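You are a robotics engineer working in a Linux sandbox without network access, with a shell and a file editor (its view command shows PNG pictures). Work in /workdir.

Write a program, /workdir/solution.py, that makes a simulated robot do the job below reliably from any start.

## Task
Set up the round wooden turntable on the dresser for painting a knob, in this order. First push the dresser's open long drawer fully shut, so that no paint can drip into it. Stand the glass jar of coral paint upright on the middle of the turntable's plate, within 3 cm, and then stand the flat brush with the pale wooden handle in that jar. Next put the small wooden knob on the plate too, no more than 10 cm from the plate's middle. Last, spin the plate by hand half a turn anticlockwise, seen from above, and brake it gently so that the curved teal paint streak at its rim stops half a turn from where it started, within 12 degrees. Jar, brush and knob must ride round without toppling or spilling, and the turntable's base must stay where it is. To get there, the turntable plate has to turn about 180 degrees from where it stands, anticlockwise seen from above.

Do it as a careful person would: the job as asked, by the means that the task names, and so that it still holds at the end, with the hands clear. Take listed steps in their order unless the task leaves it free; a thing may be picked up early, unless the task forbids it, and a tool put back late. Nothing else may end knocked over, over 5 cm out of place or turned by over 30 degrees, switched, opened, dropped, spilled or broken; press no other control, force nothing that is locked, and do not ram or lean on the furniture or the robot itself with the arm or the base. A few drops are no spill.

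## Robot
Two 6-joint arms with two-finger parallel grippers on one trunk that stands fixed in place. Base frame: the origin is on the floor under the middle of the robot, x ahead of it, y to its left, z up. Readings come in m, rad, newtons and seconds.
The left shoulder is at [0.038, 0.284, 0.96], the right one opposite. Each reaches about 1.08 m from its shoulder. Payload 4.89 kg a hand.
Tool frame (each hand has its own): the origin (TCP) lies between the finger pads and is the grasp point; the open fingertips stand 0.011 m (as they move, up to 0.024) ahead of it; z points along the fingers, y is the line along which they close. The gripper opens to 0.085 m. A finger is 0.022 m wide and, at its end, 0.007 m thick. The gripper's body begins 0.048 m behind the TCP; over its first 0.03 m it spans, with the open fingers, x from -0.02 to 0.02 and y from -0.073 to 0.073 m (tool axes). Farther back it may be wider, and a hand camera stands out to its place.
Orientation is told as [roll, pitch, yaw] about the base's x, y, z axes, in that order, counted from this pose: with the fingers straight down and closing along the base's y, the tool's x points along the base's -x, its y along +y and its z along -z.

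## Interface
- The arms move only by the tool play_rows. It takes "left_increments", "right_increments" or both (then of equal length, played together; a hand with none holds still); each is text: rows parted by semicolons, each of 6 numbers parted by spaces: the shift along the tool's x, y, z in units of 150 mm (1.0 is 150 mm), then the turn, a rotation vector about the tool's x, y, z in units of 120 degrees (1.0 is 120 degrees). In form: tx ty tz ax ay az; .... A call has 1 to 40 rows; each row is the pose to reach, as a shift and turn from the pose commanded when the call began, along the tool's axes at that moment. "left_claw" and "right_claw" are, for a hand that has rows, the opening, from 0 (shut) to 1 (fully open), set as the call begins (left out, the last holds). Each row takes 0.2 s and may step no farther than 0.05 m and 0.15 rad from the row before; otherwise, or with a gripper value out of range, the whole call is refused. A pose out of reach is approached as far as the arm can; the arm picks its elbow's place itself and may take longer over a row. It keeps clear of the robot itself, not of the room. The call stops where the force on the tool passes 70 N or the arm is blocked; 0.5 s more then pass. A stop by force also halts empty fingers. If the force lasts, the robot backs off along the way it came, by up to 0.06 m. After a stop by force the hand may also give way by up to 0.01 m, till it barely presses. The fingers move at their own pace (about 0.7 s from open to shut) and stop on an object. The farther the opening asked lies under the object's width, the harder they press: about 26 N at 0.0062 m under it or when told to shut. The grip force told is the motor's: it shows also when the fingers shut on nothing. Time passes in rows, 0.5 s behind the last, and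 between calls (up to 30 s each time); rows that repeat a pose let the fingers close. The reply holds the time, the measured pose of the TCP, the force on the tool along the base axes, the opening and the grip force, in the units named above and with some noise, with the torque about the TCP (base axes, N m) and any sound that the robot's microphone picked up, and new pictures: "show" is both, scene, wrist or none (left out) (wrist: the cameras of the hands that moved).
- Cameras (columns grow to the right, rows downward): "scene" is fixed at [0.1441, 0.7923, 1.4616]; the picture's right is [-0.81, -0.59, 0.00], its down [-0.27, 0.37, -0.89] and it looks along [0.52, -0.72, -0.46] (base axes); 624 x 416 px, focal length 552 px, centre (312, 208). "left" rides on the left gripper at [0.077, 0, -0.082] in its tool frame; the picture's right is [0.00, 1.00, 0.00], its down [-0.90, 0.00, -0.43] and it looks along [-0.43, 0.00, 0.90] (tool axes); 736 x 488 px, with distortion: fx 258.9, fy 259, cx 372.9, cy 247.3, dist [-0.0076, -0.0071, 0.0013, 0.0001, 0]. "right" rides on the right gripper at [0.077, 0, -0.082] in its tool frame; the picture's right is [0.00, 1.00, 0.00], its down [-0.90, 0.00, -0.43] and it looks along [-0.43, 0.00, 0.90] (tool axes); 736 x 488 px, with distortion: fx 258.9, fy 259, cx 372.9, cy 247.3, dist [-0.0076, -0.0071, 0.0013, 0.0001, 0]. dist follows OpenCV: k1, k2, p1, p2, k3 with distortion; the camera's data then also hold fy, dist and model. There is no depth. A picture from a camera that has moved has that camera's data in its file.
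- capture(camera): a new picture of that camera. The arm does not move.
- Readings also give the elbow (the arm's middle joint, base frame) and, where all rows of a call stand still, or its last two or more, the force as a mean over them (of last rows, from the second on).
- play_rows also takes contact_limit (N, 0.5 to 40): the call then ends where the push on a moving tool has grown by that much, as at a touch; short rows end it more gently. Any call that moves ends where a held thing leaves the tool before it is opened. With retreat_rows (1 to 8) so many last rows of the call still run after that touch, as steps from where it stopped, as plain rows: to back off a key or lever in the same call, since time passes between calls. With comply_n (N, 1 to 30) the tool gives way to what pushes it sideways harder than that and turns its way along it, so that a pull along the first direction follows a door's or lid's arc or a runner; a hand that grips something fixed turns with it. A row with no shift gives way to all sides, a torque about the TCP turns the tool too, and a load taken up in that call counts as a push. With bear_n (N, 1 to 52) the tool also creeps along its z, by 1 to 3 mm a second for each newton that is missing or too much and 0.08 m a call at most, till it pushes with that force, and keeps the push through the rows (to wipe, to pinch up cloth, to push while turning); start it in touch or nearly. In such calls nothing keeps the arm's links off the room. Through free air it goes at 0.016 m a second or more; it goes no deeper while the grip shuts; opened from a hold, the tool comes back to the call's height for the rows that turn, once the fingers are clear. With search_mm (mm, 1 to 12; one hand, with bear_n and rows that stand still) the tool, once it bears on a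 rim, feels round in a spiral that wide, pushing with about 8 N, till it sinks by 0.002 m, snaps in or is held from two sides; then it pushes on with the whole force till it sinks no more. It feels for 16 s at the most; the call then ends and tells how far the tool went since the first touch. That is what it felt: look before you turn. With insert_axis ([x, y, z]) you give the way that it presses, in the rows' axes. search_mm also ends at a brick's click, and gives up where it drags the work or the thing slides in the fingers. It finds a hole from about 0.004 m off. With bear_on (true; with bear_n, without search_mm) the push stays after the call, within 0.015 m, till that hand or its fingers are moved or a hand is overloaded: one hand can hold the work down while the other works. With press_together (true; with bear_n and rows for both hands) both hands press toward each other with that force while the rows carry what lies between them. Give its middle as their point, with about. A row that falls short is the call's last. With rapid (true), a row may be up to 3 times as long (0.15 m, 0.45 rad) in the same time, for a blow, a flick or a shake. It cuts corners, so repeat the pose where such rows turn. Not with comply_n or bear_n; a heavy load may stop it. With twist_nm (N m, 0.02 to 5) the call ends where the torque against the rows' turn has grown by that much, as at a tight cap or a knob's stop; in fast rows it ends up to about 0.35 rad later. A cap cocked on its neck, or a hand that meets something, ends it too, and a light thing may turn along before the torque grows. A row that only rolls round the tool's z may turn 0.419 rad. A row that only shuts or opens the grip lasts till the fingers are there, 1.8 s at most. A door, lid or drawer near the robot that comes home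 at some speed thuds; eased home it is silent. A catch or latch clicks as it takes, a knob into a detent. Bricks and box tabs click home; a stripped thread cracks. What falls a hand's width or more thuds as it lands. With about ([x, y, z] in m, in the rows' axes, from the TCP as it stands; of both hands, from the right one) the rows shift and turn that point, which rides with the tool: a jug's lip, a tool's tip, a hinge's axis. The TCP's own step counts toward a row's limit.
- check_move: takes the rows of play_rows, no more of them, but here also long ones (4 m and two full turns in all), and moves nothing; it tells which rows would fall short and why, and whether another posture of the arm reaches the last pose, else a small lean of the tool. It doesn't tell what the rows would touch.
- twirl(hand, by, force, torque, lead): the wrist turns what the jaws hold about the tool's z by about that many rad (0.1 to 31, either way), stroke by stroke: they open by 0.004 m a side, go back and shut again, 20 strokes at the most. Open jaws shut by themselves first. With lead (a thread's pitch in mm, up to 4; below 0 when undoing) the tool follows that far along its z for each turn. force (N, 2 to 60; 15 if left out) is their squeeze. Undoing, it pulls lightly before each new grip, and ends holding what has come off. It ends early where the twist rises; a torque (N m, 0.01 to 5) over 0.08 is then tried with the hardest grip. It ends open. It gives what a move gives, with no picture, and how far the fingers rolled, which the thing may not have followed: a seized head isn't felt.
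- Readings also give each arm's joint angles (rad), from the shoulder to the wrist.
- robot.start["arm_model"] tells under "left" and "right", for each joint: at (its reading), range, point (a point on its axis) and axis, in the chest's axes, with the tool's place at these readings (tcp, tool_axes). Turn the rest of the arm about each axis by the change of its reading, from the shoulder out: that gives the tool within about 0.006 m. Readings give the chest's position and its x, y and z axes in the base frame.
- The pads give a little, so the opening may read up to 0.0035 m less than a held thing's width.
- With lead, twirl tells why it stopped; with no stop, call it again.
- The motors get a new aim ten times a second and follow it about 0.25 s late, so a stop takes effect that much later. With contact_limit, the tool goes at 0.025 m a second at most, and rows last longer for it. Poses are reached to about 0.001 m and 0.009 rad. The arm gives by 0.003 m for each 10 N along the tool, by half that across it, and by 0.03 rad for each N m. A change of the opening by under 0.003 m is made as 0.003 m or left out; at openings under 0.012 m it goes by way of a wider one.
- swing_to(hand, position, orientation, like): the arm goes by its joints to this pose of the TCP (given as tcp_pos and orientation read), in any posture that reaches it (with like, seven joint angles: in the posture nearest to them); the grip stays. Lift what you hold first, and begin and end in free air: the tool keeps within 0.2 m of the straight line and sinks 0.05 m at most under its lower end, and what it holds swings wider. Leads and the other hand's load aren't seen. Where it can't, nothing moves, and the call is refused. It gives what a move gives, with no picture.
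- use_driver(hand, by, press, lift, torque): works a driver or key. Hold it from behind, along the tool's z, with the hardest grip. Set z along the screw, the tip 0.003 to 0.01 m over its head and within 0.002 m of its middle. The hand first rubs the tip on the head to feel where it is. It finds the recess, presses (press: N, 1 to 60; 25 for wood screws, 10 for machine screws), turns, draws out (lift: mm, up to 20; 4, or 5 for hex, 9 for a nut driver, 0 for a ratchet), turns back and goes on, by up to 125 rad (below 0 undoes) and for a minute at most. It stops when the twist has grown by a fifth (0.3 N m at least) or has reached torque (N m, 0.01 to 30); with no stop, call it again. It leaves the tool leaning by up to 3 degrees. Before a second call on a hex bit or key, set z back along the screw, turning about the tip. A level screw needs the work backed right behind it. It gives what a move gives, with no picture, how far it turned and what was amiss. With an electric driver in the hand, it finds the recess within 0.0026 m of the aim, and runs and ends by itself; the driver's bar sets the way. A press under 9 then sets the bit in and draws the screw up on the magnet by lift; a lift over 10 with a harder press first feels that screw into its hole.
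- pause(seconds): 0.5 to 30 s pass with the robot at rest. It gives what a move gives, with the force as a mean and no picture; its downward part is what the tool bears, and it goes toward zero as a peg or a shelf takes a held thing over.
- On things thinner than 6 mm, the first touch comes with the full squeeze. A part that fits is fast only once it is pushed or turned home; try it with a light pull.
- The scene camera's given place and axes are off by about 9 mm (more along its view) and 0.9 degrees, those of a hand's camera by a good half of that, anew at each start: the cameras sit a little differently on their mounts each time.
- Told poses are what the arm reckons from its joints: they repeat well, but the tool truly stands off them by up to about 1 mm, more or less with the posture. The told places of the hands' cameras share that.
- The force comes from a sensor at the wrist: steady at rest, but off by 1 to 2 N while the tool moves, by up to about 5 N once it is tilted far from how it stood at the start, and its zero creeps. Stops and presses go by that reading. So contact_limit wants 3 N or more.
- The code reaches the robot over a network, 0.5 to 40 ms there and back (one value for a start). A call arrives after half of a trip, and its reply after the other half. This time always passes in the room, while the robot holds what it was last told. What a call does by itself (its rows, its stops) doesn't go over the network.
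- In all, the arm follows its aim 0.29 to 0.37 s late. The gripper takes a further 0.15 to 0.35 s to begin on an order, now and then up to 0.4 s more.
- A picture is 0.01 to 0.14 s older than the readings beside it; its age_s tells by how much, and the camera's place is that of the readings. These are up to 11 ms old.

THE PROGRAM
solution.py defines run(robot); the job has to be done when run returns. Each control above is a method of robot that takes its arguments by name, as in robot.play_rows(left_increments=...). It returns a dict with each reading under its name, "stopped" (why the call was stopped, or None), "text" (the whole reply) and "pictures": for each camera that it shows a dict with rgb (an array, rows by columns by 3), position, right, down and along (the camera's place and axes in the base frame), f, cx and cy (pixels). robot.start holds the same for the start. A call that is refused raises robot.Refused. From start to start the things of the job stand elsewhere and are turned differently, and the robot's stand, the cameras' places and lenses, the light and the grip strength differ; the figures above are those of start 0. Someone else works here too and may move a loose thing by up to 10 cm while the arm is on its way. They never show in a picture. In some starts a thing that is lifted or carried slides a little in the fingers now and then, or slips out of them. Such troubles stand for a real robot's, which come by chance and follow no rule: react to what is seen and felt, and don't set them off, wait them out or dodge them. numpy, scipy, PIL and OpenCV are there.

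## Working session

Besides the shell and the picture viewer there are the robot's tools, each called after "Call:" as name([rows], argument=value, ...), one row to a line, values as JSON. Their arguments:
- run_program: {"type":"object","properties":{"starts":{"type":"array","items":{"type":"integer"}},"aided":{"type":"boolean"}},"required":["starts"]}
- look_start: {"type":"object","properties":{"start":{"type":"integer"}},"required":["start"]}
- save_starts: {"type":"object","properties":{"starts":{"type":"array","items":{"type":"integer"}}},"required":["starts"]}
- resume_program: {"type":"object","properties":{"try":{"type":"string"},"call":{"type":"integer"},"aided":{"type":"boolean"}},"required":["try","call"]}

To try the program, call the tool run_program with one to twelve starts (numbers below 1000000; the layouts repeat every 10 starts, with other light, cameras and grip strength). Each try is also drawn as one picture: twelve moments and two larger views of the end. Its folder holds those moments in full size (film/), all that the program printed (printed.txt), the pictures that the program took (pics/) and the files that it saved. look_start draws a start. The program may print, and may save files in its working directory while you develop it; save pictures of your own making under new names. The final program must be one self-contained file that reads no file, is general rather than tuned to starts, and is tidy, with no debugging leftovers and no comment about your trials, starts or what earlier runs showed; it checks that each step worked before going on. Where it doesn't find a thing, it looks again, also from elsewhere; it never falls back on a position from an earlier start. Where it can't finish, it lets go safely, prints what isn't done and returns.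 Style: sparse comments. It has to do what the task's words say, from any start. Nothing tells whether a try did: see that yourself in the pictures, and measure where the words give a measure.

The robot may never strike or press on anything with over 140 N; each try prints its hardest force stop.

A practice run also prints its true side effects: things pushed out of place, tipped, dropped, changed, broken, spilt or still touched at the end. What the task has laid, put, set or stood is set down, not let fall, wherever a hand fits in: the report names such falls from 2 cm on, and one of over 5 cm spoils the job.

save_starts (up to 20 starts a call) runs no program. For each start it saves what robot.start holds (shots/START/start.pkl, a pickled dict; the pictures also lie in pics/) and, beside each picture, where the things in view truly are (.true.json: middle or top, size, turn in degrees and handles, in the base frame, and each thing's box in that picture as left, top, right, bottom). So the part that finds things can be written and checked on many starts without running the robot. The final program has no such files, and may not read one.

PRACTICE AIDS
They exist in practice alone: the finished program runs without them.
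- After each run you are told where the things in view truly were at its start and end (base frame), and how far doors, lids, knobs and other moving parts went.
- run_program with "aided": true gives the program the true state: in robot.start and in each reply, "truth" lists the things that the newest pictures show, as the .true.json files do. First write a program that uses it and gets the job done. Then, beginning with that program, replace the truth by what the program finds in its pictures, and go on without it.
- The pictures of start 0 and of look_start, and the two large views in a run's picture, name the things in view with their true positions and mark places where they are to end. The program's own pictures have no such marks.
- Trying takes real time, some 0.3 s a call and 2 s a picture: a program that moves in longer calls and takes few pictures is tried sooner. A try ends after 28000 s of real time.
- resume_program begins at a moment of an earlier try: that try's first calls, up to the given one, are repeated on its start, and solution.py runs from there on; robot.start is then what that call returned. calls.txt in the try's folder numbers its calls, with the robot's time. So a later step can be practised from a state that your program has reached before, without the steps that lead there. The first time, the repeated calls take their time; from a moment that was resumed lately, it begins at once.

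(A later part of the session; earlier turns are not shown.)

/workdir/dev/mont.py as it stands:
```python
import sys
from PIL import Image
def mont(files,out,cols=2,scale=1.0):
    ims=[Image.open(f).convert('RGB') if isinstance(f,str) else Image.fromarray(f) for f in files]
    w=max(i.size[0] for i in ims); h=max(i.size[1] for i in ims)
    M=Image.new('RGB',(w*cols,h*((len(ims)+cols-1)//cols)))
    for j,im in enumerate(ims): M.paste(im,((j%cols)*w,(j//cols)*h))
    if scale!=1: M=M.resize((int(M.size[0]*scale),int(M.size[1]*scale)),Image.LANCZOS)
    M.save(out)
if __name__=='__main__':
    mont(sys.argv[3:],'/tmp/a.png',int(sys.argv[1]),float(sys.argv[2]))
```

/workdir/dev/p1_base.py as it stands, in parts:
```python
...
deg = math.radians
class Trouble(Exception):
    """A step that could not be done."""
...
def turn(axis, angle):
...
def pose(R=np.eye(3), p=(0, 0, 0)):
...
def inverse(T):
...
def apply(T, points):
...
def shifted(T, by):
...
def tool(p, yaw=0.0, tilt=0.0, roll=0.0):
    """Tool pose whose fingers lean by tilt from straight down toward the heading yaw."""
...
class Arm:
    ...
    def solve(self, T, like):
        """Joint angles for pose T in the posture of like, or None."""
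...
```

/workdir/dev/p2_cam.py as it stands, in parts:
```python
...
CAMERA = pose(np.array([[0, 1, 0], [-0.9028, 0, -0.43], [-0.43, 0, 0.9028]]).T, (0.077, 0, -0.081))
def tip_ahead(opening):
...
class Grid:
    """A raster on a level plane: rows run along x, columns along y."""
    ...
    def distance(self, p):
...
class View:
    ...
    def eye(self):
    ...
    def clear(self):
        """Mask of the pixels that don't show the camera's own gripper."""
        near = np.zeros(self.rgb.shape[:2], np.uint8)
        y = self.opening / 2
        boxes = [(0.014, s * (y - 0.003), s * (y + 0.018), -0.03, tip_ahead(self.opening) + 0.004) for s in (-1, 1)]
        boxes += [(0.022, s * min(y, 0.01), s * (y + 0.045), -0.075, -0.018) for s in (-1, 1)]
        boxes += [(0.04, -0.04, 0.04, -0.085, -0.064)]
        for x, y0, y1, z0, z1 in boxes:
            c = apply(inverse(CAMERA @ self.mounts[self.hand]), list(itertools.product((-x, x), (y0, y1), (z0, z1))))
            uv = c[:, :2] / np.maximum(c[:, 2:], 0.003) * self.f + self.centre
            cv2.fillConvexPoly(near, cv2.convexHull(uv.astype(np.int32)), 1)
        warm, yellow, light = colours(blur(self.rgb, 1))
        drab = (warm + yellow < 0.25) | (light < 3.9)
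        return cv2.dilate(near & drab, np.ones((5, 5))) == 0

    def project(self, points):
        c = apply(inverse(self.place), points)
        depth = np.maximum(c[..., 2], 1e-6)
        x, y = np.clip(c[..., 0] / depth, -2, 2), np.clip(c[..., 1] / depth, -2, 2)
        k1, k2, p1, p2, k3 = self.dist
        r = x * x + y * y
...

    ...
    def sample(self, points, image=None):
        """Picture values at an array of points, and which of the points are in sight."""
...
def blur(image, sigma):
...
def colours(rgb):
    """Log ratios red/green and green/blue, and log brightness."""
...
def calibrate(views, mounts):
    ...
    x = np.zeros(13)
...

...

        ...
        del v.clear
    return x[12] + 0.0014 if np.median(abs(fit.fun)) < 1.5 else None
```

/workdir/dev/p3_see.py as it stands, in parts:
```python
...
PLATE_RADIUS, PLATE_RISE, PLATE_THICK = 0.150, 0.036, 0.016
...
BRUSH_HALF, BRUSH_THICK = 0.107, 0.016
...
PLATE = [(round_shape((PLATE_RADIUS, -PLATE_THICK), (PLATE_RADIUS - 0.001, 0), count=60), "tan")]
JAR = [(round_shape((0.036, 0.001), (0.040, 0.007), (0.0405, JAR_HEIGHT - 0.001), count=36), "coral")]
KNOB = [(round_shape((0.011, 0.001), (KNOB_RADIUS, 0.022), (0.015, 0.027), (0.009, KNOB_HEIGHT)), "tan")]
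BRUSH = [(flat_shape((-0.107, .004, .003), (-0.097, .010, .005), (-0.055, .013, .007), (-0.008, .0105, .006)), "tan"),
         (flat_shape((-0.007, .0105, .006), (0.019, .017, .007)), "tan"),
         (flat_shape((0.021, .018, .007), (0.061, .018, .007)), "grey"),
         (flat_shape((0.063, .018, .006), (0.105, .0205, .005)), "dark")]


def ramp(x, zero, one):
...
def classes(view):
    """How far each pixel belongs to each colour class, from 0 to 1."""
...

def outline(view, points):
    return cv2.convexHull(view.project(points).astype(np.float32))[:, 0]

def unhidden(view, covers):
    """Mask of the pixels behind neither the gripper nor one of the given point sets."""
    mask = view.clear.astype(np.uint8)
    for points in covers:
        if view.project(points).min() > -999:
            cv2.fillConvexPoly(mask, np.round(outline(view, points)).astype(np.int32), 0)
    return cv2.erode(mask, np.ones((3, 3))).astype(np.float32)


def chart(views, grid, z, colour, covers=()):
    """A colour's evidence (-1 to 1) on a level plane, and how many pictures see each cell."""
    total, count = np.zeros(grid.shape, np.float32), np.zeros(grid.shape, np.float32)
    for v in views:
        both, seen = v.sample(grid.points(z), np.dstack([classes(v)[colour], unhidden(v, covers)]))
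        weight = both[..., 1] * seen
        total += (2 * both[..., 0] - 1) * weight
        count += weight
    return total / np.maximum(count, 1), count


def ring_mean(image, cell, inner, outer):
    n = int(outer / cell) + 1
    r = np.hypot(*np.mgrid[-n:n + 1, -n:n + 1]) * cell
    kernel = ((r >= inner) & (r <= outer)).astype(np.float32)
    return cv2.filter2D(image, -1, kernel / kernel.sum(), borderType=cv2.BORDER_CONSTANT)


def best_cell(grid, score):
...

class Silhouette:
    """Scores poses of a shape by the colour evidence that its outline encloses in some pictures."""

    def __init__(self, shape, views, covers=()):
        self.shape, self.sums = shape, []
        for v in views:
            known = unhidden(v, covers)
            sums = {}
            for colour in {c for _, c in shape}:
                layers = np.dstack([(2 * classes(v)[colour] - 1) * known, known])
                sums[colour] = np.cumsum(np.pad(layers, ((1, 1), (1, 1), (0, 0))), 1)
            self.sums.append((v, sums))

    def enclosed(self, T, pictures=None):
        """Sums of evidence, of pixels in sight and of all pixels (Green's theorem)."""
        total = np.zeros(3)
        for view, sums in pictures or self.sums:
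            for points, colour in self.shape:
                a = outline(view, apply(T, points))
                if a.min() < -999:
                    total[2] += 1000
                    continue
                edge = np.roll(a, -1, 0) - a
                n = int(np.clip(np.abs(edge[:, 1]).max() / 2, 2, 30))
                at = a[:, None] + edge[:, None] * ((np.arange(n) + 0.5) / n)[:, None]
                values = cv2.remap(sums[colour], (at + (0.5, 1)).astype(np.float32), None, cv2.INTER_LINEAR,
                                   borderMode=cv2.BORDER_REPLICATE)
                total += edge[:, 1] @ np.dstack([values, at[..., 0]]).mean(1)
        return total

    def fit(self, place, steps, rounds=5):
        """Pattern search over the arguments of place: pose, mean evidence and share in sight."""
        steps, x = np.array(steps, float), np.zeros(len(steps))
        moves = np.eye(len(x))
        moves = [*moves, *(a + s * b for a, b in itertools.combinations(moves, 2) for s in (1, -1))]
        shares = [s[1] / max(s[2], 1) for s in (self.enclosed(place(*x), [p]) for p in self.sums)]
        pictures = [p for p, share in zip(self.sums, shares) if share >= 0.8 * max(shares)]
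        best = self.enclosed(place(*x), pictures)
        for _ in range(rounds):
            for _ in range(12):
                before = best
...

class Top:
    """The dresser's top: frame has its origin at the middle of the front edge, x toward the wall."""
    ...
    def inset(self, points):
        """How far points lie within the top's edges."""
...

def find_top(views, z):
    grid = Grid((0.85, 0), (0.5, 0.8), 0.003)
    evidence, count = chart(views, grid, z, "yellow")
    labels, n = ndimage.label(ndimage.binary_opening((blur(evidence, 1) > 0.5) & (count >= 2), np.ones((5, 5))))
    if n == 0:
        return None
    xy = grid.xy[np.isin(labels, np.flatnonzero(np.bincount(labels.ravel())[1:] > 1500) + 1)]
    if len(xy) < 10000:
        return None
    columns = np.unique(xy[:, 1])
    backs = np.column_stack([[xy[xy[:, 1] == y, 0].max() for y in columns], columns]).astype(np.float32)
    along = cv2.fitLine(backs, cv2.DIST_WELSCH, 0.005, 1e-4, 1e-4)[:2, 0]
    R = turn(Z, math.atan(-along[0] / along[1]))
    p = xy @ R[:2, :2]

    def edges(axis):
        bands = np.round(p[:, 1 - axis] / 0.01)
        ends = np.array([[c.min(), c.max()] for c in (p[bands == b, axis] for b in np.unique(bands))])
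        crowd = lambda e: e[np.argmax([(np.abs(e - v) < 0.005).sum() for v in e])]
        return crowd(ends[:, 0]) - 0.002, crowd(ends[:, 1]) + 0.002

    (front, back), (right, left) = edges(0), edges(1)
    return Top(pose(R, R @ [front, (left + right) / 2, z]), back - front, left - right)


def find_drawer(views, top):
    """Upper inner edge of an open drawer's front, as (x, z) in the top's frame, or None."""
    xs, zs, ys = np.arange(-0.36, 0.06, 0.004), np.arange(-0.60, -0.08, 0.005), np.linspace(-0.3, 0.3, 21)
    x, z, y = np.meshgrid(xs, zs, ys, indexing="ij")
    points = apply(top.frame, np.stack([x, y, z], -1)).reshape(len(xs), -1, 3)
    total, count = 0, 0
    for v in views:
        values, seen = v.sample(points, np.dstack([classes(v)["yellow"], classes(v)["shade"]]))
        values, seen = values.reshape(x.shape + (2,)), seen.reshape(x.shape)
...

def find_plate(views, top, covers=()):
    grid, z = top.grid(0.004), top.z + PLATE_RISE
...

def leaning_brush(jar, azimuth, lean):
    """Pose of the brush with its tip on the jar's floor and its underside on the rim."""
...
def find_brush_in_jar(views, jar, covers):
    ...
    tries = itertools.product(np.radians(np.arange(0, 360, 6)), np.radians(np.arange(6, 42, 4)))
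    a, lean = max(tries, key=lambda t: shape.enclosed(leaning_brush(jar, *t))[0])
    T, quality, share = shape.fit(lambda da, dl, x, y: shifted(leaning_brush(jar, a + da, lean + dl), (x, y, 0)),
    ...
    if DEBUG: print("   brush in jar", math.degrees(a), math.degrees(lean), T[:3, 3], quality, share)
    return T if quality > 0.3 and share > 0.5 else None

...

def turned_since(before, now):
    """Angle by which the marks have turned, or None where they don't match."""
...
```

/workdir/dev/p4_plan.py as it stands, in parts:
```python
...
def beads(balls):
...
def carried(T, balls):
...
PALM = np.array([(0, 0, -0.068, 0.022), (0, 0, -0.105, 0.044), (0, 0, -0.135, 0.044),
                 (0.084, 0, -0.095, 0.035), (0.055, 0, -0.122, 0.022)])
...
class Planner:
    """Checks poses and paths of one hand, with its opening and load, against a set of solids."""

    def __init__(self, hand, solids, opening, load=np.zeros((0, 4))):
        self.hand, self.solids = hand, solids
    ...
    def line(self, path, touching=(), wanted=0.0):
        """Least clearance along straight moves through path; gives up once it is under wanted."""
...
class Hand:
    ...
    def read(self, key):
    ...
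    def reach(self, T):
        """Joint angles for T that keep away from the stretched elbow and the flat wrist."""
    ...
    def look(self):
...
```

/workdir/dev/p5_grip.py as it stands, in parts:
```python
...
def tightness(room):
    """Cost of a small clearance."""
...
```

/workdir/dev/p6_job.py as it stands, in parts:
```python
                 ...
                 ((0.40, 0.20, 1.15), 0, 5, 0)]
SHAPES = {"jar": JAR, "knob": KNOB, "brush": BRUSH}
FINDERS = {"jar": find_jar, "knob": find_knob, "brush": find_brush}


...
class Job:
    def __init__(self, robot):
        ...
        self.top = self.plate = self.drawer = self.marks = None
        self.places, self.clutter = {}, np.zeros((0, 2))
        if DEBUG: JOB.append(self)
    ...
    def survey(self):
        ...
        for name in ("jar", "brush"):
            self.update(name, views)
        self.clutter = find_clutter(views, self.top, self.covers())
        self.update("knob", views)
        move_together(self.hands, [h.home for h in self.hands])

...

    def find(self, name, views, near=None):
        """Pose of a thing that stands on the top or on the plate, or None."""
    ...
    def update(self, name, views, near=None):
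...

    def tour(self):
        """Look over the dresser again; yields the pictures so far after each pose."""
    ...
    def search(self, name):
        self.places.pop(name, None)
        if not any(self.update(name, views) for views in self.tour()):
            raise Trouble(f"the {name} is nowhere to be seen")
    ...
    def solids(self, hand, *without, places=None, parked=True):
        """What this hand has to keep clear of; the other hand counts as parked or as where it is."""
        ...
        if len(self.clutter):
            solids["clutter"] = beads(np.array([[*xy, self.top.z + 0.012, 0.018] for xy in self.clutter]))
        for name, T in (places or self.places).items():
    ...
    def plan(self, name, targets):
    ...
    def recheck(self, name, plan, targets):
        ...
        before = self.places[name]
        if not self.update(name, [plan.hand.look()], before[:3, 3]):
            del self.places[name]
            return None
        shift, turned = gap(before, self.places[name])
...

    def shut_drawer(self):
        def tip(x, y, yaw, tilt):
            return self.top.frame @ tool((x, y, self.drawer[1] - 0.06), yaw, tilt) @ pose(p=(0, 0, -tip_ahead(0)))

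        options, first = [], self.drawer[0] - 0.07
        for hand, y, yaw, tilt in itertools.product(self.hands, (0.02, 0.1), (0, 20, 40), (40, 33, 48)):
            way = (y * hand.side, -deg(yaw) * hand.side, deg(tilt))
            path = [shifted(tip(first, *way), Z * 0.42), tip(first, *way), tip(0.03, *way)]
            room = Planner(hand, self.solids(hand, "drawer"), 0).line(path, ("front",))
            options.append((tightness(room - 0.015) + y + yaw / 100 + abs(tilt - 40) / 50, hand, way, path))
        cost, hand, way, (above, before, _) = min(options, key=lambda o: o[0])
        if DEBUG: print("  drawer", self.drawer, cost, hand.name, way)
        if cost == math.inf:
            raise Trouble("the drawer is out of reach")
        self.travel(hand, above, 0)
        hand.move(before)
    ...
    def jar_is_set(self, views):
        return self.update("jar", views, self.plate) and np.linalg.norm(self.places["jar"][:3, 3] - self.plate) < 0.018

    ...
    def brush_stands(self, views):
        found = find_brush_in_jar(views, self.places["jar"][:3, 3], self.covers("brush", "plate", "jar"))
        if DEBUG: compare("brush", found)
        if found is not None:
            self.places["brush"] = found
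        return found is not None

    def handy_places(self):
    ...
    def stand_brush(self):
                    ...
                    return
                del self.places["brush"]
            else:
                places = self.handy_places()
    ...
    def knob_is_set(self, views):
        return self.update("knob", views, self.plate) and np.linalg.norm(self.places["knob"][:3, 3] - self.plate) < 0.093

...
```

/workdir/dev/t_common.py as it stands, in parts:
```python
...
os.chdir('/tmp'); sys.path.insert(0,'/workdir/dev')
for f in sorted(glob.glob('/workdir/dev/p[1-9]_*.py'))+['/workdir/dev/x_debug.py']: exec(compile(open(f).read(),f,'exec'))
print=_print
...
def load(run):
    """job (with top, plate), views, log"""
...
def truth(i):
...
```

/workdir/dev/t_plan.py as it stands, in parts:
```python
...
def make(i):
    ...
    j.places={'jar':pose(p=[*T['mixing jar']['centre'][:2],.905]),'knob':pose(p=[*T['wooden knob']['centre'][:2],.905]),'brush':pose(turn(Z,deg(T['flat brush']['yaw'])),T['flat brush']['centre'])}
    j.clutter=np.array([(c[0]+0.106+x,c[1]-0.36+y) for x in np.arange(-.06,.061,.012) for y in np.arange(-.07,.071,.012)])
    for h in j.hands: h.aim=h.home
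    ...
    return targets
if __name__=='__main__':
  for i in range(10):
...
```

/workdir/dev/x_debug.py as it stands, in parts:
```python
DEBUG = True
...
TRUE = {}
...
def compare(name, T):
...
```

View /tmp/a.png

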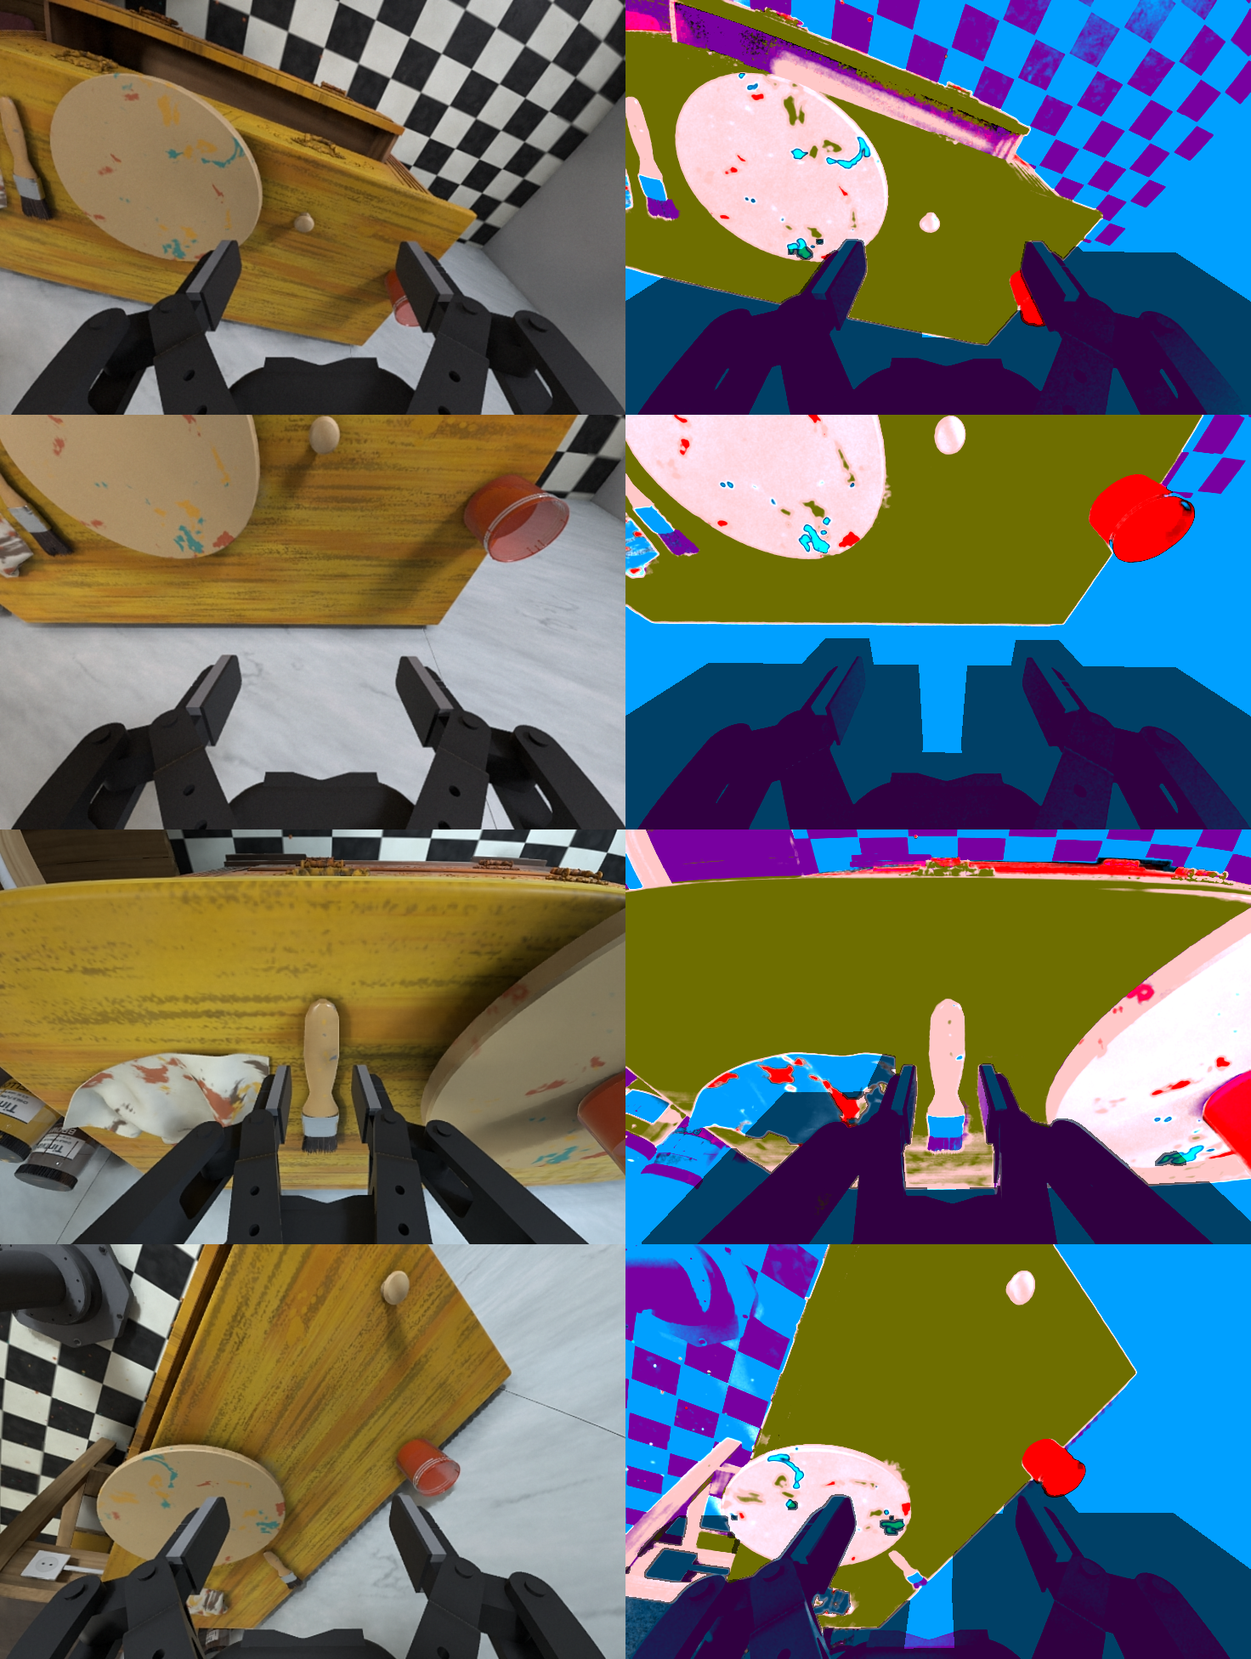

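```bash
cd /workdir/dev; python3 - <<'E'
s=open('p3_see.py').read()
a=s.index("def outline("); b=s.index("def ring_mean")
s=s[:a]+'''def unhidden(view, covers):
    """Mask of the pixels behind neither the gripper nor one of the given point sets."""
    mask = view.clear.astype(np.uint8)
    for points in covers:
        cv2.fillConvexPoly(mask, view.hull(apply(inverse(view.place), points)), 0)
    return cv2.erode(mask, np.ones((3, 3))).astype(np.float32)


def layers(views, points, images, covers=()):
    """Each picture's values at the points, and their weights. Surfaces seen at a low angle look pale and count less."""
    values, weights = [], []
    for v, image in zip(views, images):
        both, seen = v.sample(points, np.dstack([image, unhidden(v, covers)]).astype(np.float32))
        away = v.eye - points
        values.append(both[..., 0])
        weights.append(both[..., 1] * seen * ramp(away[..., 2] / np.linalg.norm(away, axis=-1), 0.3, 0.55))
    return np.array(values), np.array(weights, np.float32)


def chart(views, points, colour, covers=()):
    """A colour's evidence (-1 to 1) at the points, and how many pictures see each."""
    values, weights = layers(views, points, [2 * classes(v)[colour] - 1 for v in views], covers)
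    return (values * weights).sum(0) / np.maximum(weights.sum(0), 0.4), weights.sum(0)


'''+s[b:]
a=s.index("class Silhouette"); b=s.index("class Top:")
s=s[:a]+'''class Silhouette:
    """Scores poses of a shape by the colour evidence that its outline encloses in some pictures."""

    def __init__(self, shape, views, covers=()):
        self.shape, self.sums = shape, []
        for v in views:
            known = unhidden(v, covers)
            sums = {}
            for colour in {c for _, c in shape}:
                both = np.dstack([(2 * classes(v)[colour] - 1) * known, known])
                sums[colour] = np.cumsum(np.pad(both, ((1, 1), (1, 1), (0, 0))), 1)
            self.sums.append((v, sums))

    def enclosed(self, T, pictures=None):
        """For each part the sums of evidence, of pixels in sight and of all pixels (Green's theorem)."""
        total = np.zeros((len(self.shape), 3))
        for view, sums in pictures or self.sums:
            for part, (points, colour) in zip(total, self.shape):
                a = cv2.convexHull(view.project(apply(T, points)).astype(np.float32))[:, 0]
                if a.min() < -999:
                    part[2] += 1000
                    continue
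                edge = np.roll(a, -1, 0) - a
                n = int(np.clip(np.abs(edge[:, 1]).max() / 2, 2, 30))
                at = a[:, None] + edge[:, None] * ((np.arange(n) + 0.5) / n)[:, None]
                values = cv2.remap(sums[colour], (at + (0.5, 1)).astype(np.float32), None, cv2.INTER_LINEAR,
                                   borderMode=cv2.BORDER_REPLICATE)
                part += edge[:, 1] @ np.dstack([values, at[..., 0]]).mean(1)
        return total

    def fit(self, place, steps, rounds=5):
        """Pattern search over the arguments of place. Gives the pose, and for each part its mean
        evidence and its share in sight."""
        steps, x = np.array(steps, float), np.zeros(len(steps))
        moves = np.eye(len(x))
        moves = [*moves, *(a + s * b for a, b in itertools.combinations(moves, 2) for s in (1, -1))]
        shares = [s[1] / max(s[2], 1) for s in (self.enclosed(place(*x), [p]).sum(0) for p in self.sums)]
        pictures = [p for p, share in zip(self.sums, shares) if share >= 0.8 * max(shares)]
        best = self.enclosed(place(*x), pictures)
        for _ in range(rounds):
            for _ in range(12):
                before = best
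                for move in (s * m * steps for m in moves for s in (1, -1)):
                    trial = self.enclosed(place(*(x + move)), pictures)
                    if trial[:, 0].sum() > best[:, 0].sum():
                        x, best = x + move, trial
                if best is before:
                    break
            steps /= 2
        return place(*x), best[:, 0] / np.maximum(best[:, 1], 1), best[:, 1] / np.maximum(best[:, 2], 1)


'''+s[b:]
a=s.index("def find_top"); b=s.index("def find_drawer")
s=s[:a]+'''def find_top(views, z):
    """The top is the rectangle that is yellow in every picture, but for the things on it."""
    grid = Grid((0.85, 0), (0.5, 0.8), 0.003)
    values, weights = layers(views, grid.points(z), [classes(v)["yellow"] for v in views])
    agreed = blur(np.where(weights > 0.8, values, 1).min(0) * (weights.max(0) > 0.8), 0.7)
    labels, _ = ndimage.label(ndimage.binary_opening(agreed > 0.5, np.ones((5, 5))))
    xy = grid.xy[np.isin(labels, np.flatnonzero(np.bincount(labels.ravel())[1:] > 1000) + 1)]
    if len(xy) < 10000:
        return None

    def edge(ends):
        crowds = (np.abs(ends[:, None] - ends) < 0.003)
        crowd = crowds[np.argmax(crowds.sum(1))]
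        return ends[crowd].mean(), crowd.sum()

    def sides(angle):
        p, out = xy @ turn(Z, angle)[:2, :2], []
        for axis in (0, 1):
            bands = np.round(p[:, 1 - axis] / 0.012).astype(int)
            bands, index = bands - bands.min() + 1, np.unique(bands - bands.min() + 1)
            out += [edge(np.array(end(p[:, axis], bands, index))) for end in (ndimage.minimum, ndimage.maximum)]
        return np.array(out)

    angle = max(np.radians(np.arange(-12, 12.1, 1)), key=lambda a: sides(a)[:, 1].sum())
    angles = angle + np.radians(np.arange(-1, 1.1, 0.2))
    support = np.array([sides(a)[:, 1].sum() for a in angles])
    angle = angles[support > 0.95 * support.max()].mean()
    front, back, right, left = sides(angle)[:, 0] + (-0.001, 0.002, -0.002, 0.002)
    R = turn(Z, angle)
    return Top(pose(R, R @ [front, (left + right) / 2, z]), back - front, left - right)


'''+s[b:]
a=s.index("def find_plate"); b=s.index("def leaning_brush")
s=s[:a]+'''def find_plate(views, top):
    grid, z = top.grid(0.004), top.z + PLATE_RISE
    xy, _ = best_cell(grid, ring_mean(chart(views, grid.points(z), "tan")[0], grid.cell, 0.09, PLATE_RADIUS))
    T, quality, share = Silhouette(PLATE, views).fit(lambda x, y: pose(p=[*(xy + (x, y)), z]), (0.004, 0.004))
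    return T[:3, 3] if quality[0] > 0.5 and share[0] > 0.35 else None


def spot_jar(views, grid, z, allowed, covers):
    """Rough pose of the jar standing at height z within the allowed cells, and a score."""
    levels = [ring_mean(chart(views, grid.points(z + h), "coral", covers)[0], grid.cell, 0, 0.036) for h in (0.01, 0.04, 0.07)]
    xy, score = best_cell(grid, np.where(allowed, np.mean(levels, 0), -1))
    return pose(p=[*xy, z]), score


def spot_knob(views, grid, z, allowed, covers):
    head = ring_mean(chart(views, grid.points(z + 0.024), "tan", covers)[0], grid.cell, 0, 0.014)
    wood, count = chart(views, grid.points(z + 0.018), "yellow", covers)
    wood, known = wood * allowed, (count > 0.4) * allowed.astype(np.float32)
    around = ring_mean(wood, grid.cell, 0.025, 0.035) / np.maximum(ring_mean(known, grid.cell, 0.025, 0.035), 0.4)
    xy, score = best_cell(grid, np.where(allowed, np.minimum(head, around) + 0.1 * (head + around), -1))
    return pose(p=[*xy, z]), score - 0.3


def spot_brush(views, grid, z, allowed, covers):
    z += BRUSH_THICK / 2
    charts = {c: chart(views, grid.points(z + 0.003), c, covers)[0] for c in ("tan", "grey", "dark")}
    n, finds = int(BRUSH_HALF / grid.cell) + 3, []
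    for yaw in np.radians(np.arange(0, 360, 5)):
        score = 0
        for colour, evidence in charts.items():
            kernel = np.zeros((2 * n + 1, 2 * n + 1), np.float32)
            for points in (p for p, c in BRUSH if c == colour):
                corners = (points @ turn(Z, yaw).T)[:, [1, 0]] / grid.cell + n
                cv2.fillConvexPoly(kernel, cv2.convexHull(np.round(corners).astype(np.int32)), 1)
            score = score + cv2.filter2D(evidence, -1, kernel / (3 * kernel.sum()), borderType=cv2.BORDER_CONSTANT)
        xy, score = best_cell(grid, np.where(allowed, score, -1))
        finds.append((pose(turn(Z, yaw), [*xy, z]), score))
    return max(finds, key=lambda f: f[1])


def refine(name, rough, views, covers):
    """Pose of a thing near its rough pose on the same level, or None where it isn't there."""
    steps = (0.003, 0.003, 0.03) if name == "brush" else (0.003, 0.003)
    place = lambda x, y, a=0.0: rough @ pose(turn(Z, a), (x, y, 0))
    T, quality, share = Silhouette(SHAPES[name], views, covers).fit(place, steps)
    if DEBUG: print("   refine", name, quality, share)
    if name == "brush":
        return T if quality[0] > 0.5 and share[0] > 0.4 and np.all((quality > 0) | (share < 0.5)) else None
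    return T if quality[0] > 0.65 and share[0] > 0.55 else None


def knob_on_plate(views, plate, covers):
    """The knob has the plate's colour and shows only by its shading."""
    grid, reliefs = Grid(plate, PLATE_RADIUS, 0.002), []
    for v in views:
        warm, yellow, light = colours(blur(v.rgb, 0.8))
        plain = cv2.erode(((np.abs(yellow - 0.35) < 0.25) & (np.abs(warm - 0.25) < 0.2)).astype(np.uint8), np.ones((5, 5)))
        reliefs.append(np.minimum(np.abs(light - blur(light, 3)) / 0.04, 1) * plain)
    values, weights = layers(views, grid.points(plate[2] + 0.017), reliefs, covers)
    over_knob = lambda image: ring_mean(image.sum(0), grid.cell, 0, 0.019)
    score = over_knob(values * weights) / np.maximum(over_knob(weights), 0.7)
    xy, score = best_cell(grid, np.where(grid.distance(plate) < PLATE_RADIUS - 0.012, score, -1))
    if DEBUG: print("   knob on plate", score)
    return pose(p=[*xy, plate[2]]) if score > 0.4 else None


def find_clutter(views, top, covers):
    """Balls that fill what else lies on the top."""
    grid = top.grid(0.004)
    wood, count = chart(views, grid.points(top.z + 0.008), "yellow", covers)
    taken = ndimage.binary_opening((wood < -0.2) & (count > 1.5) & (top.inset(grid.xy) > 0.012), np.ones((3, 3)))
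    labels, _ = ndimage.label(taken)
    taken &= (np.bincount(labels.ravel()) * grid.cell ** 2 > 0.0025)[labels]
    radius = np.minimum(ndimage.distance_transform_edt(ndimage.binary_fill_holes(taken)) * grid.cell, 0.022)
    return np.dstack([grid.points(top.z + 0.012), radius])[::3, ::3][radius[::3, ::3] > 0]


'''+s[b:]
s=s.replace("shape.enclosed(leaning_brush(jar, *t))[0])","shape.enclosed(leaning_brush(jar, *t))[0, 0])")
s=s.replace("return T if quality > 0.3 and share > 0.5 else None","return T if quality[0] > 0.3 and share[0] > 0.5 else None")
a=s.index("    total, count = 0, 0\n    for v in views:\n        both, seen = v.sample(points, np.dstack([classes(v)[\"teal\"]"); b=s.index("def turned_since")
s=s[:a]+'''    values, weights = layers(views, points, [classes(v)["teal"] for v in views], covers)
    weights *= 1 - layers(views, points, [classes(v)["dark"] for v in views])[0]
    return blur((values * weights).sum(0) / np.maximum(weights.sum(0), 0.5), 1.0), (weights.sum(0) > 0.5).astype(float)


'''+s[b:]
s=s.replace('''(0.105, .0205, .005)), "dark")]
''','''(0.105, .0205, .005)), "dark")]
SHAPES = {"jar": JAR, "knob": KNOB, "brush": BRUSH}
''')
open('p3_see.py','w').write(s)

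s=open('p2_cam.py').read()
s=s.replace('''            c = apply(inverse(CAMERA @ self.mounts[self.hand]), list(itertools.product((-x, x), (y0, y1), (z0, z1))))
            uv = c[:, :2] / np.maximum(c[:, 2:], 0.003) * self.f + self.centre
            cv2.fillConvexPoly(near, cv2.convexHull(uv.astype(np.int32)), 1)
''','''            corners = list(itertools.product((-x, x), (y0, y1), (z0, z1)))
            cv2.fillConvexPoly(near, self.hull(apply(inverse(CAMERA @ self.mounts[self.hand]), corners)), 1)
''')
s=s.replace('''    def project(self, points):''','''    def hull(self, own):
        """Rough outline in pixels of points given in the camera's own axes."""
        uv = own[:, :2] / np.maximum(own[:, 2:], 0.003) * self.f + self.centre
        return cv2.convexHull(np.round(np.clip(uv, -20000, 20000)).astype(np.int32))

    def project(self, points):''')
s=s.replace("return x[12] + 0.0014 if","return x[12] + 0.0008 if")
open('p2_cam.py','w').write(s)

s=open('p6_job.py').read()
s=s.replace('''SHAPES = {"jar": JAR, "knob": KNOB, "brush": BRUSH}
FINDERS = {"jar": find_jar, "knob": find_knob, "brush": find_brush}
''','''SPOTTERS = {"jar": spot_jar, "knob": spot_knob, "brush": spot_brush}
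''')
s=s.replace("np.zeros((0, 2))","np.zeros((0, 4))")
a=s.index("    def find(self"); b=s.index("    def tour(")
s=s[:a]+'''    def find_on_top(self, name, views):
        grid, covers = self.top.grid(0.003), self.covers(name)
        free = (self.top.inset(grid.xy) > 0.008) & (grid.distance(self.plate) > PLATE_RADIUS - 0.02)
        if len(self.clutter):
            free &= cKDTree(self.clutter[:, :2]).query(grid.xy, distance_upper_bound=0.02)[0] > 0.018
        rough, score = SPOTTERS[name](views, grid, self.top.z, free, covers)
        if DEBUG: print("   spot", name, score)
        return refine(name, rough, views, covers) if score > 0.4 else None

    def find_on_plate(self, name, views):
        grid, covers = Grid(self.plate, PLATE_RADIUS + BRUSH_HALF, 0.003), self.covers(name, "plate")
        if name == "knob":
            return knob_on_plate(views, self.plate, covers)
        rough, score = SPOTTERS[name](views, grid, self.plate[2], grid.distance(self.plate) < PLATE_RADIUS, covers)
        if DEBUG: print("   spot on plate", name, score)
        return refine(name, rough, views, covers) if score > 0.5 else None

    def note(self, name, found):
        """Keep the pose at which a thing was found, or forget its place; returns whether it was found."""
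        if DEBUG: compare(name, found)
        self.places.pop(name, None)
        if found is not None:
            self.places[name] = found
        return found is not None

    def locate(self, name, views):
        return self.note(name, self.find_on_top(name, views)) or self.note(name, self.find_on_plate(name, views))

    def confirm(self, name, views):
        """Check a thing at the place where it is thought to be."""
        if self.support(self.places[name]) == "plate":
            return self.note(name, self.find_on_plate(name, views))
        return self.note(name, refine(name, self.places[name], views, self.covers(name)))

'''+s[b:]
s=s.replace('''            self.update(name, views)
''','''            self.note(name, self.find_on_top(name, views))
''').replace('''self.update("knob", views)
''','''self.note("knob", self.find_on_top("knob", views))
''')
s=s.replace('''        self.places.pop(name, None)
        if not any(self.update(name, views) for views''','''        if not any(self.locate(name, views) for views''')
s=s.replace('''beads(np.array([[*xy, self.top.z + 0.012, 0.018] for xy in self.clutter]))''','beads(self.clutter)')
s=s.replace('''        if not self.update(name, [plan.hand.look()], before[:3, 3]):
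            del self.places[name]
            return None''','''        if not self.confirm(name, [plan.hand.look()]):
            return None''')
s=s.replace('''self.update("jar", views, self.plate) and''','''self.note("jar", self.find_on_plate("jar", views)) and''')
s=s.replace('''self.update("knob", views, self.plate) and''','''self.note("knob", self.find_on_plate("knob", views)) and''')
s=s.replace('''        found = find_brush_in_jar(views, self.places["jar"][:3, 3], self.covers("brush", "plate", "jar"))
        if DEBUG: compare("brush", found)
        if found is not None:
            self.places["brush"] = found
        return found is not None
''','''        return self.note("brush", find_brush_in_jar(views, self.places["jar"][:3, 3], self.covers("brush", "plate", "jar")))
''').replace('''                del self.places["brush"]
''','')
s=s.replace('''    def shut_drawer(self):
        def tip(x, y, yaw, tilt):
            return self.top.frame @ tool((x, y, self.drawer[1] - 0.06), yaw, tilt) @ pose(p=(0, 0, -tip_ahead(0)))

        options, first = [], self.drawer[0] - 0.07
        for hand, y, yaw, tilt in itertools.product(self.hands, (0.02, 0.1), (0, 20, 40), (40, 33, 48)):
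            way = (y * hand.side, -deg(yaw) * hand.side, deg(tilt))
            path = [shifted(tip(first, *way), Z * 0.42), tip(first, *way), tip(0.03, *way)]
            room = Planner(hand, self.solids(hand, "drawer"), 0).line(path, ("front",))
            options.append((tightness(room - 0.015) + y + yaw / 100 + abs(tilt - 40) / 50, hand, way, path))
        cost, hand, way, (above, before, _) = min(options, key=lambda o: o[0])
        if DEBUG: print("  drawer", self.drawer, cost, hand.name, way)
        if cost == math.inf:
            raise Trouble("the drawer is out of reach")
''','''    def at_drawer(self, x, y, yaw, tilt):
        """Tool pose with the shut fingertips at x and y in the top's frame, level with the drawer's front."""
        return self.top.frame @ tool((x, y, self.drawer[1] - 0.05), yaw, tilt) @ pose(p=(0, 0, -tip_ahead(0)))

    def plan_push(self):
        options = []
        for hand, y, yaw, tilt in itertools.product(self.hands, (0.03, 0.11), (0, 20, 40), (40, 46, 52)):
            way = (y * hand.side, -deg(yaw) * hand.side, deg(tilt))
            before = self.at_drawer(self.drawer[0] - 0.07, *way)
            path = [shifted(before, Z * 0.42), before, self.at_drawer(0.03, *way)]
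            room = Planner(hand, self.solids(hand, "drawer"), 0).line(path, ("front",))
            if DEBUG and 0: print(hand.name, y, yaw, tilt, room)
            options.append((tightness(room - 0.005) + y + yaw / 100 + abs(tilt - 40) / 50, hand, way, path[0], before))
        best = min(options, key=lambda o: o[0])
        if DEBUG: print("  drawer", self.drawer, best[0], best[1].name, best[2])
        if best[0] == math.inf:
            raise Trouble("the drawer is out of reach")
        return best[1:]

    def shut_drawer(self):
        hand, way, above, before = self.plan_push()
        tip = self.at_drawer
''')
open('p6_job.py','w').write(s)
s=open('t_plan.py').read()
s=s.replace("(c[0]+0.106+x,c[1]-0.36+y)","(c[0]+0.106+x,c[1]-0.36+y,.917,.015)")
open('t_plan.py','w').write(s)
E
cat > t_see.py <<'E'
exec(open('/workdir/dev/t_common.py').read())
for run in sys.argv[1:] or ['003_start4','004_start1','004_start5','004_start16','004_start7','007_start0','007_start3']:
    j,V,L=load(run); i=int(run.split('start')[1]); T=truth(i); TRUE.update({k:dict(v,at=0) for k,v in T.items()}); c=np.array(T['turntable']['top']); t=time.time()
    S=V[:10]; j.top=top=find_top(S,j.z); t1=time.time()-t; j.plate=find_plate(S,top); j.clutter=np.zeros((0,4))
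    print(run,'top',top.frame[:3,3]-c*[1,0,0],round(math.degrees(top.frame[1,0]),2),round(top.depth,3),round(top.width,3),'plate',((j.plate-c)*1000).round(1),'drawer',find_drawer(S,top))
    for n in ('jar','brush'): j.note(n,j.find_on_top(n,S))
    j.clutter=find_clutter(S,top,j.covers()); j.note('knob',j.find_on_top('knob',S))
    print('   clutter',len(j.clutter),j.clutter.min(0)[:2],j.clutter.max(0)[:2],'%.1f %.1f'%(t1,time.time()-t))
E
python3 t_see.py
cat > t5.py <<'E'
exec(open('/workdir/dev/t_plan.py').read().split("if __name__")[0].replace("compile(open(f).read()","compile(open(f).read().replace('DEBUG and 0','DEBUG')"))
for i in (6,5):
  j=make(i); j.drawer=np.array([-0.05,-0.255]); j.plan_push()
E
python3 t5.py | grep -v ^right
```

```text
003_start4 top [-0.1161  0.0482  0.9043] 0.2 0.469 1.042 plate [ 0.   0.7 -0.7] drawer [-0.052 -0.26 ]
   spot jar 0.95418596
   refine jar [0.9433] [0.9997]
  FOUND jar [0.674 0.351 0.947] 0 0 err [ 0.  1. -1.] true yaw/tilt 131.0 0 pic 0
   spot brush 0.67661536
   refine brush [0.8704 0.9071 0.7269 0.5105] [0.9978 0.9438 0.9459 0.9944]
  FOUND brush [ 0.714 -0.145  0.912] 0 0 err [ 1.  1. -1.] true yaw/tilt 0.0 0 pic 0
   spot knob 0.84049124
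   refine knob [0.8919] [0.9984]
  FOUND knob [0.745 0.51  0.919] 0 0 err [-0.  1. -1.] true yaw/tilt -63.0 0 pic 0
   clutter 218 [ 0.706 -0.419] [ 0.91  -0.227] 0.6 2.8
004_start1 top [-0.1166 -0.0491  0.9044] -0.3 0.47 1.039 plate [-0.6  0.3 -0.6] drawer [-0.052 -0.255]
   spot jar 0.97691584
   refine jar [0.888] [0.9755]
  FOUND jar [0.947 0.308 0.947] 0 0 err [ 0.  1. -1.] true yaw/tilt 175.0 0 pic 0
   spot brush 0.7073929
   refine brush [0.8647 0.905  0.6737 0.5942] [0.7186 0.9337 0.9926 0.9988]
  FOUND brush [ 0.901 -0.046  0.912] -71 0 err [-1.  3. -1.] true yaw/tilt -71.0 0 pic 0
   spot knob 0.67641604
   refine knob [0.8902] [0.9979]
  FOUND knob [0.886 0.108 0.919] 0 0 err [-1. -0. -1.] true yaw/tilt -32.0 0 pic 0
   clutter 217 [ 0.7047 -0.529 ] [ 0.9087 -0.325 ] 0.4 2.4
004_start5 top [-0.1174 -0.0013  0.9037] -0.2 0.47 1.043 plate [-0.8 -0.4 -1.3] drawer [-0.052 -0.255]
   spot jar 0.99735993
   refine jar [0.9211] [0.9651]
  FOUND jar [1.046 0.356 0.946] 0 0 err [ 0.  0. -2.] true yaw/tilt 51.0 0 pic 0
   spot brush 0.7526454
   refine brush [0.8658 0.3727 0.4922 0.9234] [0.9013 1.0141 0.9951 0.9939]
  FOUND brush [ 1.    -0.149  0.912] 162 0 err [ 2. -2. -1.] true yaw/tilt 163.0 0 pic 0
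   spot knob 0.7836197
   refine knob [0.8939] [1.0005]
  FOUND knob [0.764 0.272 0.919] 0 0 err [-0.  0. -1.] true yaw/tilt 82.0 0 pic 0
   clutter 220 [ 0.7547 -0.4827] [ 0.9587 -0.2787] 0.3 2.3
004_start16 top [-0.1128  0.0003  0.905 ] -0.2 0.468 1.039 plate [ 0.8  0.4 -0. ] drawer [-0.056 -0.235]
   spot jar 0.9380668
   refine jar [0.8664] [0.9699]
  FOUND jar [0.802 0.405 0.947] 0 0 err [-1. -0. -1.] true yaw/tilt 0.0 0 pic 0
   spot brush 0.71346295
   refine brush [0.9639 0.6265 0.684  0.8153] [0.8492 0.9939 0.9938 1.0025]
  FOUND brush [ 0.837 -0.055  0.913] -99 0 err [ 1.  4. -0.] true yaw/tilt -99.0 0 pic 0
   spot knob 0.72980684
   refine knob [0.8738] [1.0015]
  FOUND knob [0.783 0.316 0.92 ] 0 0 err [-0.  0. -0.] true yaw/tilt 74.0 0 pic 0
   clutter 206 [ 0.6593 -0.4791] [ 0.8633 -0.2751] 0.3 2.3
004_start7 top [-0.1144 -0.0002  0.9036] -0.2 0.468 1.04 plate [-2.   0.4 -1.4] drawer [-0.056 -0.23 ]
   spot jar 0.99064964
   refine jar [0.9003] [0.9585]
  FOUND jar [0.973 0.346 0.946] 0 0 err [ 0.  1. -2.] true yaw/tilt 10.0 0 pic 0
   spot brush 0.6645123
   refine brush [0.8525 0.881  0.7437 0.6328] [0.9993 1.0023 0.9988 0.6144]
  FOUND brush [ 0.825 -0.139  0.912] 94 0 err [-0. -1. -1.] true yaw/tilt 94.0 0 pic 0
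   spot knob 0.5789834
   refine knob [0.895] [1.0025]
  FOUND knob [0.894 0.437 0.919] 0 0 err [-1.  1. -1.] true yaw/tilt -37.0 0 pic 0
   clutter 213 [ 0.6578 -0.4796] [ 0.8618 -0.2756] 0.4 2.4
007_start0 top [-0.1162 -0.0011  0.906 ] 0.13 0.473 1.039 plate [0.8 1.4 1. ] drawer [-0.052 -0.25 ]
   spot jar 0.99130493
   refine jar [0.9082] [0.9734]
  FOUND jar [1.026 0.296 0.948] 0 0 err [0. 1. 0.] true yaw/tilt 147.0 0 pic 0
   spot brush 0.65737253
   refine brush [0.9092 0.8272 0.5373 0.2349] [0.9784 0.9978 1.001  0.8936]
  FOUND brush [ 0.973 -0.15   0.914] -36 0 err [3. 1. 1.] true yaw/tilt -37.0 0 pic 0
   spot knob 0.68623435
   refine knob [0.8545] [1.0014]
  FOUND knob [0.77  0.458 0.921] 0 0 err [1. 1. 1.] true yaw/tilt -159.0 0 pic 0
   clutter 217 [ 0.7066 -0.4786] [ 0.9106 -0.2746] 0.3 2.5
007_start3 top [-0.119  -0.0022  0.9059] 0.0 0.473 1.042 plate [-0.7  0.2  0.9] drawer [-0.048 -0.255]
   spot jar 0.9828395
   refine jar [0.9377] [0.9989]
  FOUND jar [0.832 0.479 0.948] 0 0 err [-1. -0.  0.] true yaw/tilt 74.0 0 pic 0
   spot brush 0.67979276
   refine brush [1.0158 0.8373 0.6468 0.3953] [0.8291 1.0025 0.9998 1.0062]
  FOUND brush [ 0.812 -0.231  0.914] 0 0 err [ 0. -1.  1.] true yaw/tilt 0.0 0 pic 0
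   spot knob 0.7009459
   refine knob [0.9414] [0.9999]
  FOUND knob [0.755 0.227 0.921] 0 0 err [-0.  1.  1.] true yaw/tilt 65.0 0 pic 0
   clutter 217 [ 0.755 -0.481] [ 0.959 -0.277] 0.3 2.4
left 0.03 0 40 -0.00471505381995347
left 0.03 0 46 -0.010136798889904881
left 0.03 0 52 -0.0014419780680694008
left 0.03 20 40 -0.000513863981961904
left 0.03 20 46 -0.00929660407241853
left 0.03 20 52 -0.0015767684414593544
left 0.03 40 40 -0.0002623369514402757
left 0.03 40 46 -0.010455373055634189
left 0.03 40 52 -0.008708967211993525
left 0.11 0 40 -0.012153252560808854
left 0.11 0 46 -0.002175521150528721
left 0.11 0 52 -0.008251204566468502
left 0.11 20 40 -0.005148942043314043
left 0.11 20 46 -0.012327422021923072
left 0.11 20 52 -0.003585694321168016
left 0.11 40 40 -0.005473067763123507
left 0.11 40 46 -0.0023463252976154703
left 0.11 40 52 -0.010695381859194553
  drawer [-0.05  -0.255] inf left (0.03, -0.0, 0.6981317007977318)Traceback (most recent call last):
  File "/workdir/dev/t5.py", line 3, in <module>
    j=make(i); j.drawer=np.array([-0.05,-0.255]); j.plan_push()
                                                  ~~~~~~~~~~~^^
  File "/workdir/dev/p6_job.py", line 316, in plan_push
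    raise Trouble("the drawer is out of reach")
Trouble: the drawer is out of reach
```

```bash
cd /workdir/dev; cat > t5.py <<'E'
exec(open('/workdir/dev/t_plan.py').read().split("if __name__")[0])
def worst(P,T,touching=()):
    q=P.hand.reach(T)
    if q is None: return 'unreach',P.hand.arm.solve(T,P.hand.arm.rest)
    balls, n = np.vstack([carried(T, P.front), carried(T, PALM), P.hand.balls(q)]), len(P.front)
    r={name:(f(balls[:, :3]) - balls[:, 3])[n if name in touching else 0:] for name, f in P.solids.items()}
    k=min(r,key=lambda k:r[k].min()); i=int(r[k].argmin())+(n if k in touching else 0); return k,float(round(r[k].min(),3)),i-n,balls[i].round(2)
for i in (6,5):
  j=make(i); j.drawer=np.array([-0.05,-0.255]); h=j.hands[0]; P=Planner(h,j.solids(h,'drawer'),0)
  for way in [(0.03,0,deg(30)),(0.03,0,deg(40)),(0.03,0,deg(48)),(0.03,deg(-30),deg(45))]:
    b=j.at_drawer(-0.12,*way)
    print(np.degrees(way[1:]),[worst(P,T,('front',)) for T in (shifted(b,Z*.42),shifted(b,Z*.2),b,j.at_drawer(0.03,*way))])
E
python3 t5.py
```

```text
[ 0. 30.] [('plate', 0.116, -12, array([0.43, 0.03, 1.03, 0.  ])), ('stand', 0.1, 3, array([0.29, 0.03, 0.86, 0.04])), ('stand', -0.015, 23, array([0.21, 0.1 , 0.79, 0.06])), ('front', -0.005, 1, array([0.51, 0.03, 0.71, 0.04]))]
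[ 0. 40.] [('plate', 0.118, -12, array([0.43, 0.03, 1.03, 0.  ])), ('stand', 0.083, 3, array([0.28, 0.03, 0.84, 0.04])), ('stand', -0.044, 23, array([0.18, 0.1 , 0.75, 0.06])), ('front', 0.012, 0, array([0.51, 0.03, 0.67, 0.02]))]
[ 0. 48.] [('plate', 0.119, -12, array([0.43, 0.03, 1.03, 0.  ])), ('stand', 0.053, 23, array([0.16, 0.1 , 0.91, 0.06])), ('stand', -0.063, 23, array([0.16, 0.1 , 0.71, 0.06])), ('front', 0.021, 0, array([0.5 , 0.03, 0.66, 0.02]))]
[-30.  45.] [('plate', 0.118, -24, array([0.43, 0.03, 1.03, 0.  ])), ('stand', 0.052, 23, array([0.19, 0.17, 0.91, 0.06])), ('stand', -0.034, 23, array([0.19, 0.17, 0.71, 0.06])), ('front', 0.009, 0, array([0.52, 0.06, 0.67, 0.02]))]
[ 0. 30.] [('plate', 0.116, -12, array([0.53, 0.03, 1.03, 0.  ])), ('plate', 0.11, 1, array([0.46, 0.03, 0.91, 0.04])), ('stand', 0.077, 23, array([0.3 , 0.09, 0.78, 0.06])), ('front', -0.005, 1, array([0.61, 0.03, 0.71, 0.04]))]
[ 0. 40.] [('plate', 0.118, -12, array([0.53, 0.03, 1.03, 0.  ])), ('stand', 0.118, 23, array([0.28, 0.09, 0.94, 0.06])), ('stand', 0.049, 23, array([0.28, 0.09, 0.74, 0.06])), ('front', 0.012, 0, array([0.61, 0.03, 0.67, 0.02]))]
[ 0. 48.] [('plate', 0.119, -12, array([0.53, 0.03, 1.03, 0.  ])), ('stand', 0.078, 23, array([0.26, 0.09, 0.9 , 0.06])), ('stand', 0.031, 23, array([0.26, 0.09, 0.7 , 0.06])), ('front', 0.021, 0, array([0.6 , 0.03, 0.66, 0.02]))]
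[-30.  45.] [('plate', 0.118, -24, array([0.53, 0.03, 1.03, 0.  ])), ('stand', 0.101, 23, array([0.29, 0.16, 0.91, 0.06])), ('stand', 0.06, 23, array([0.29, 0.16, 0.71, 0.06])), ('front', 0.009, 0, array([0.62, 0.06, 0.67, 0.02]))]
```

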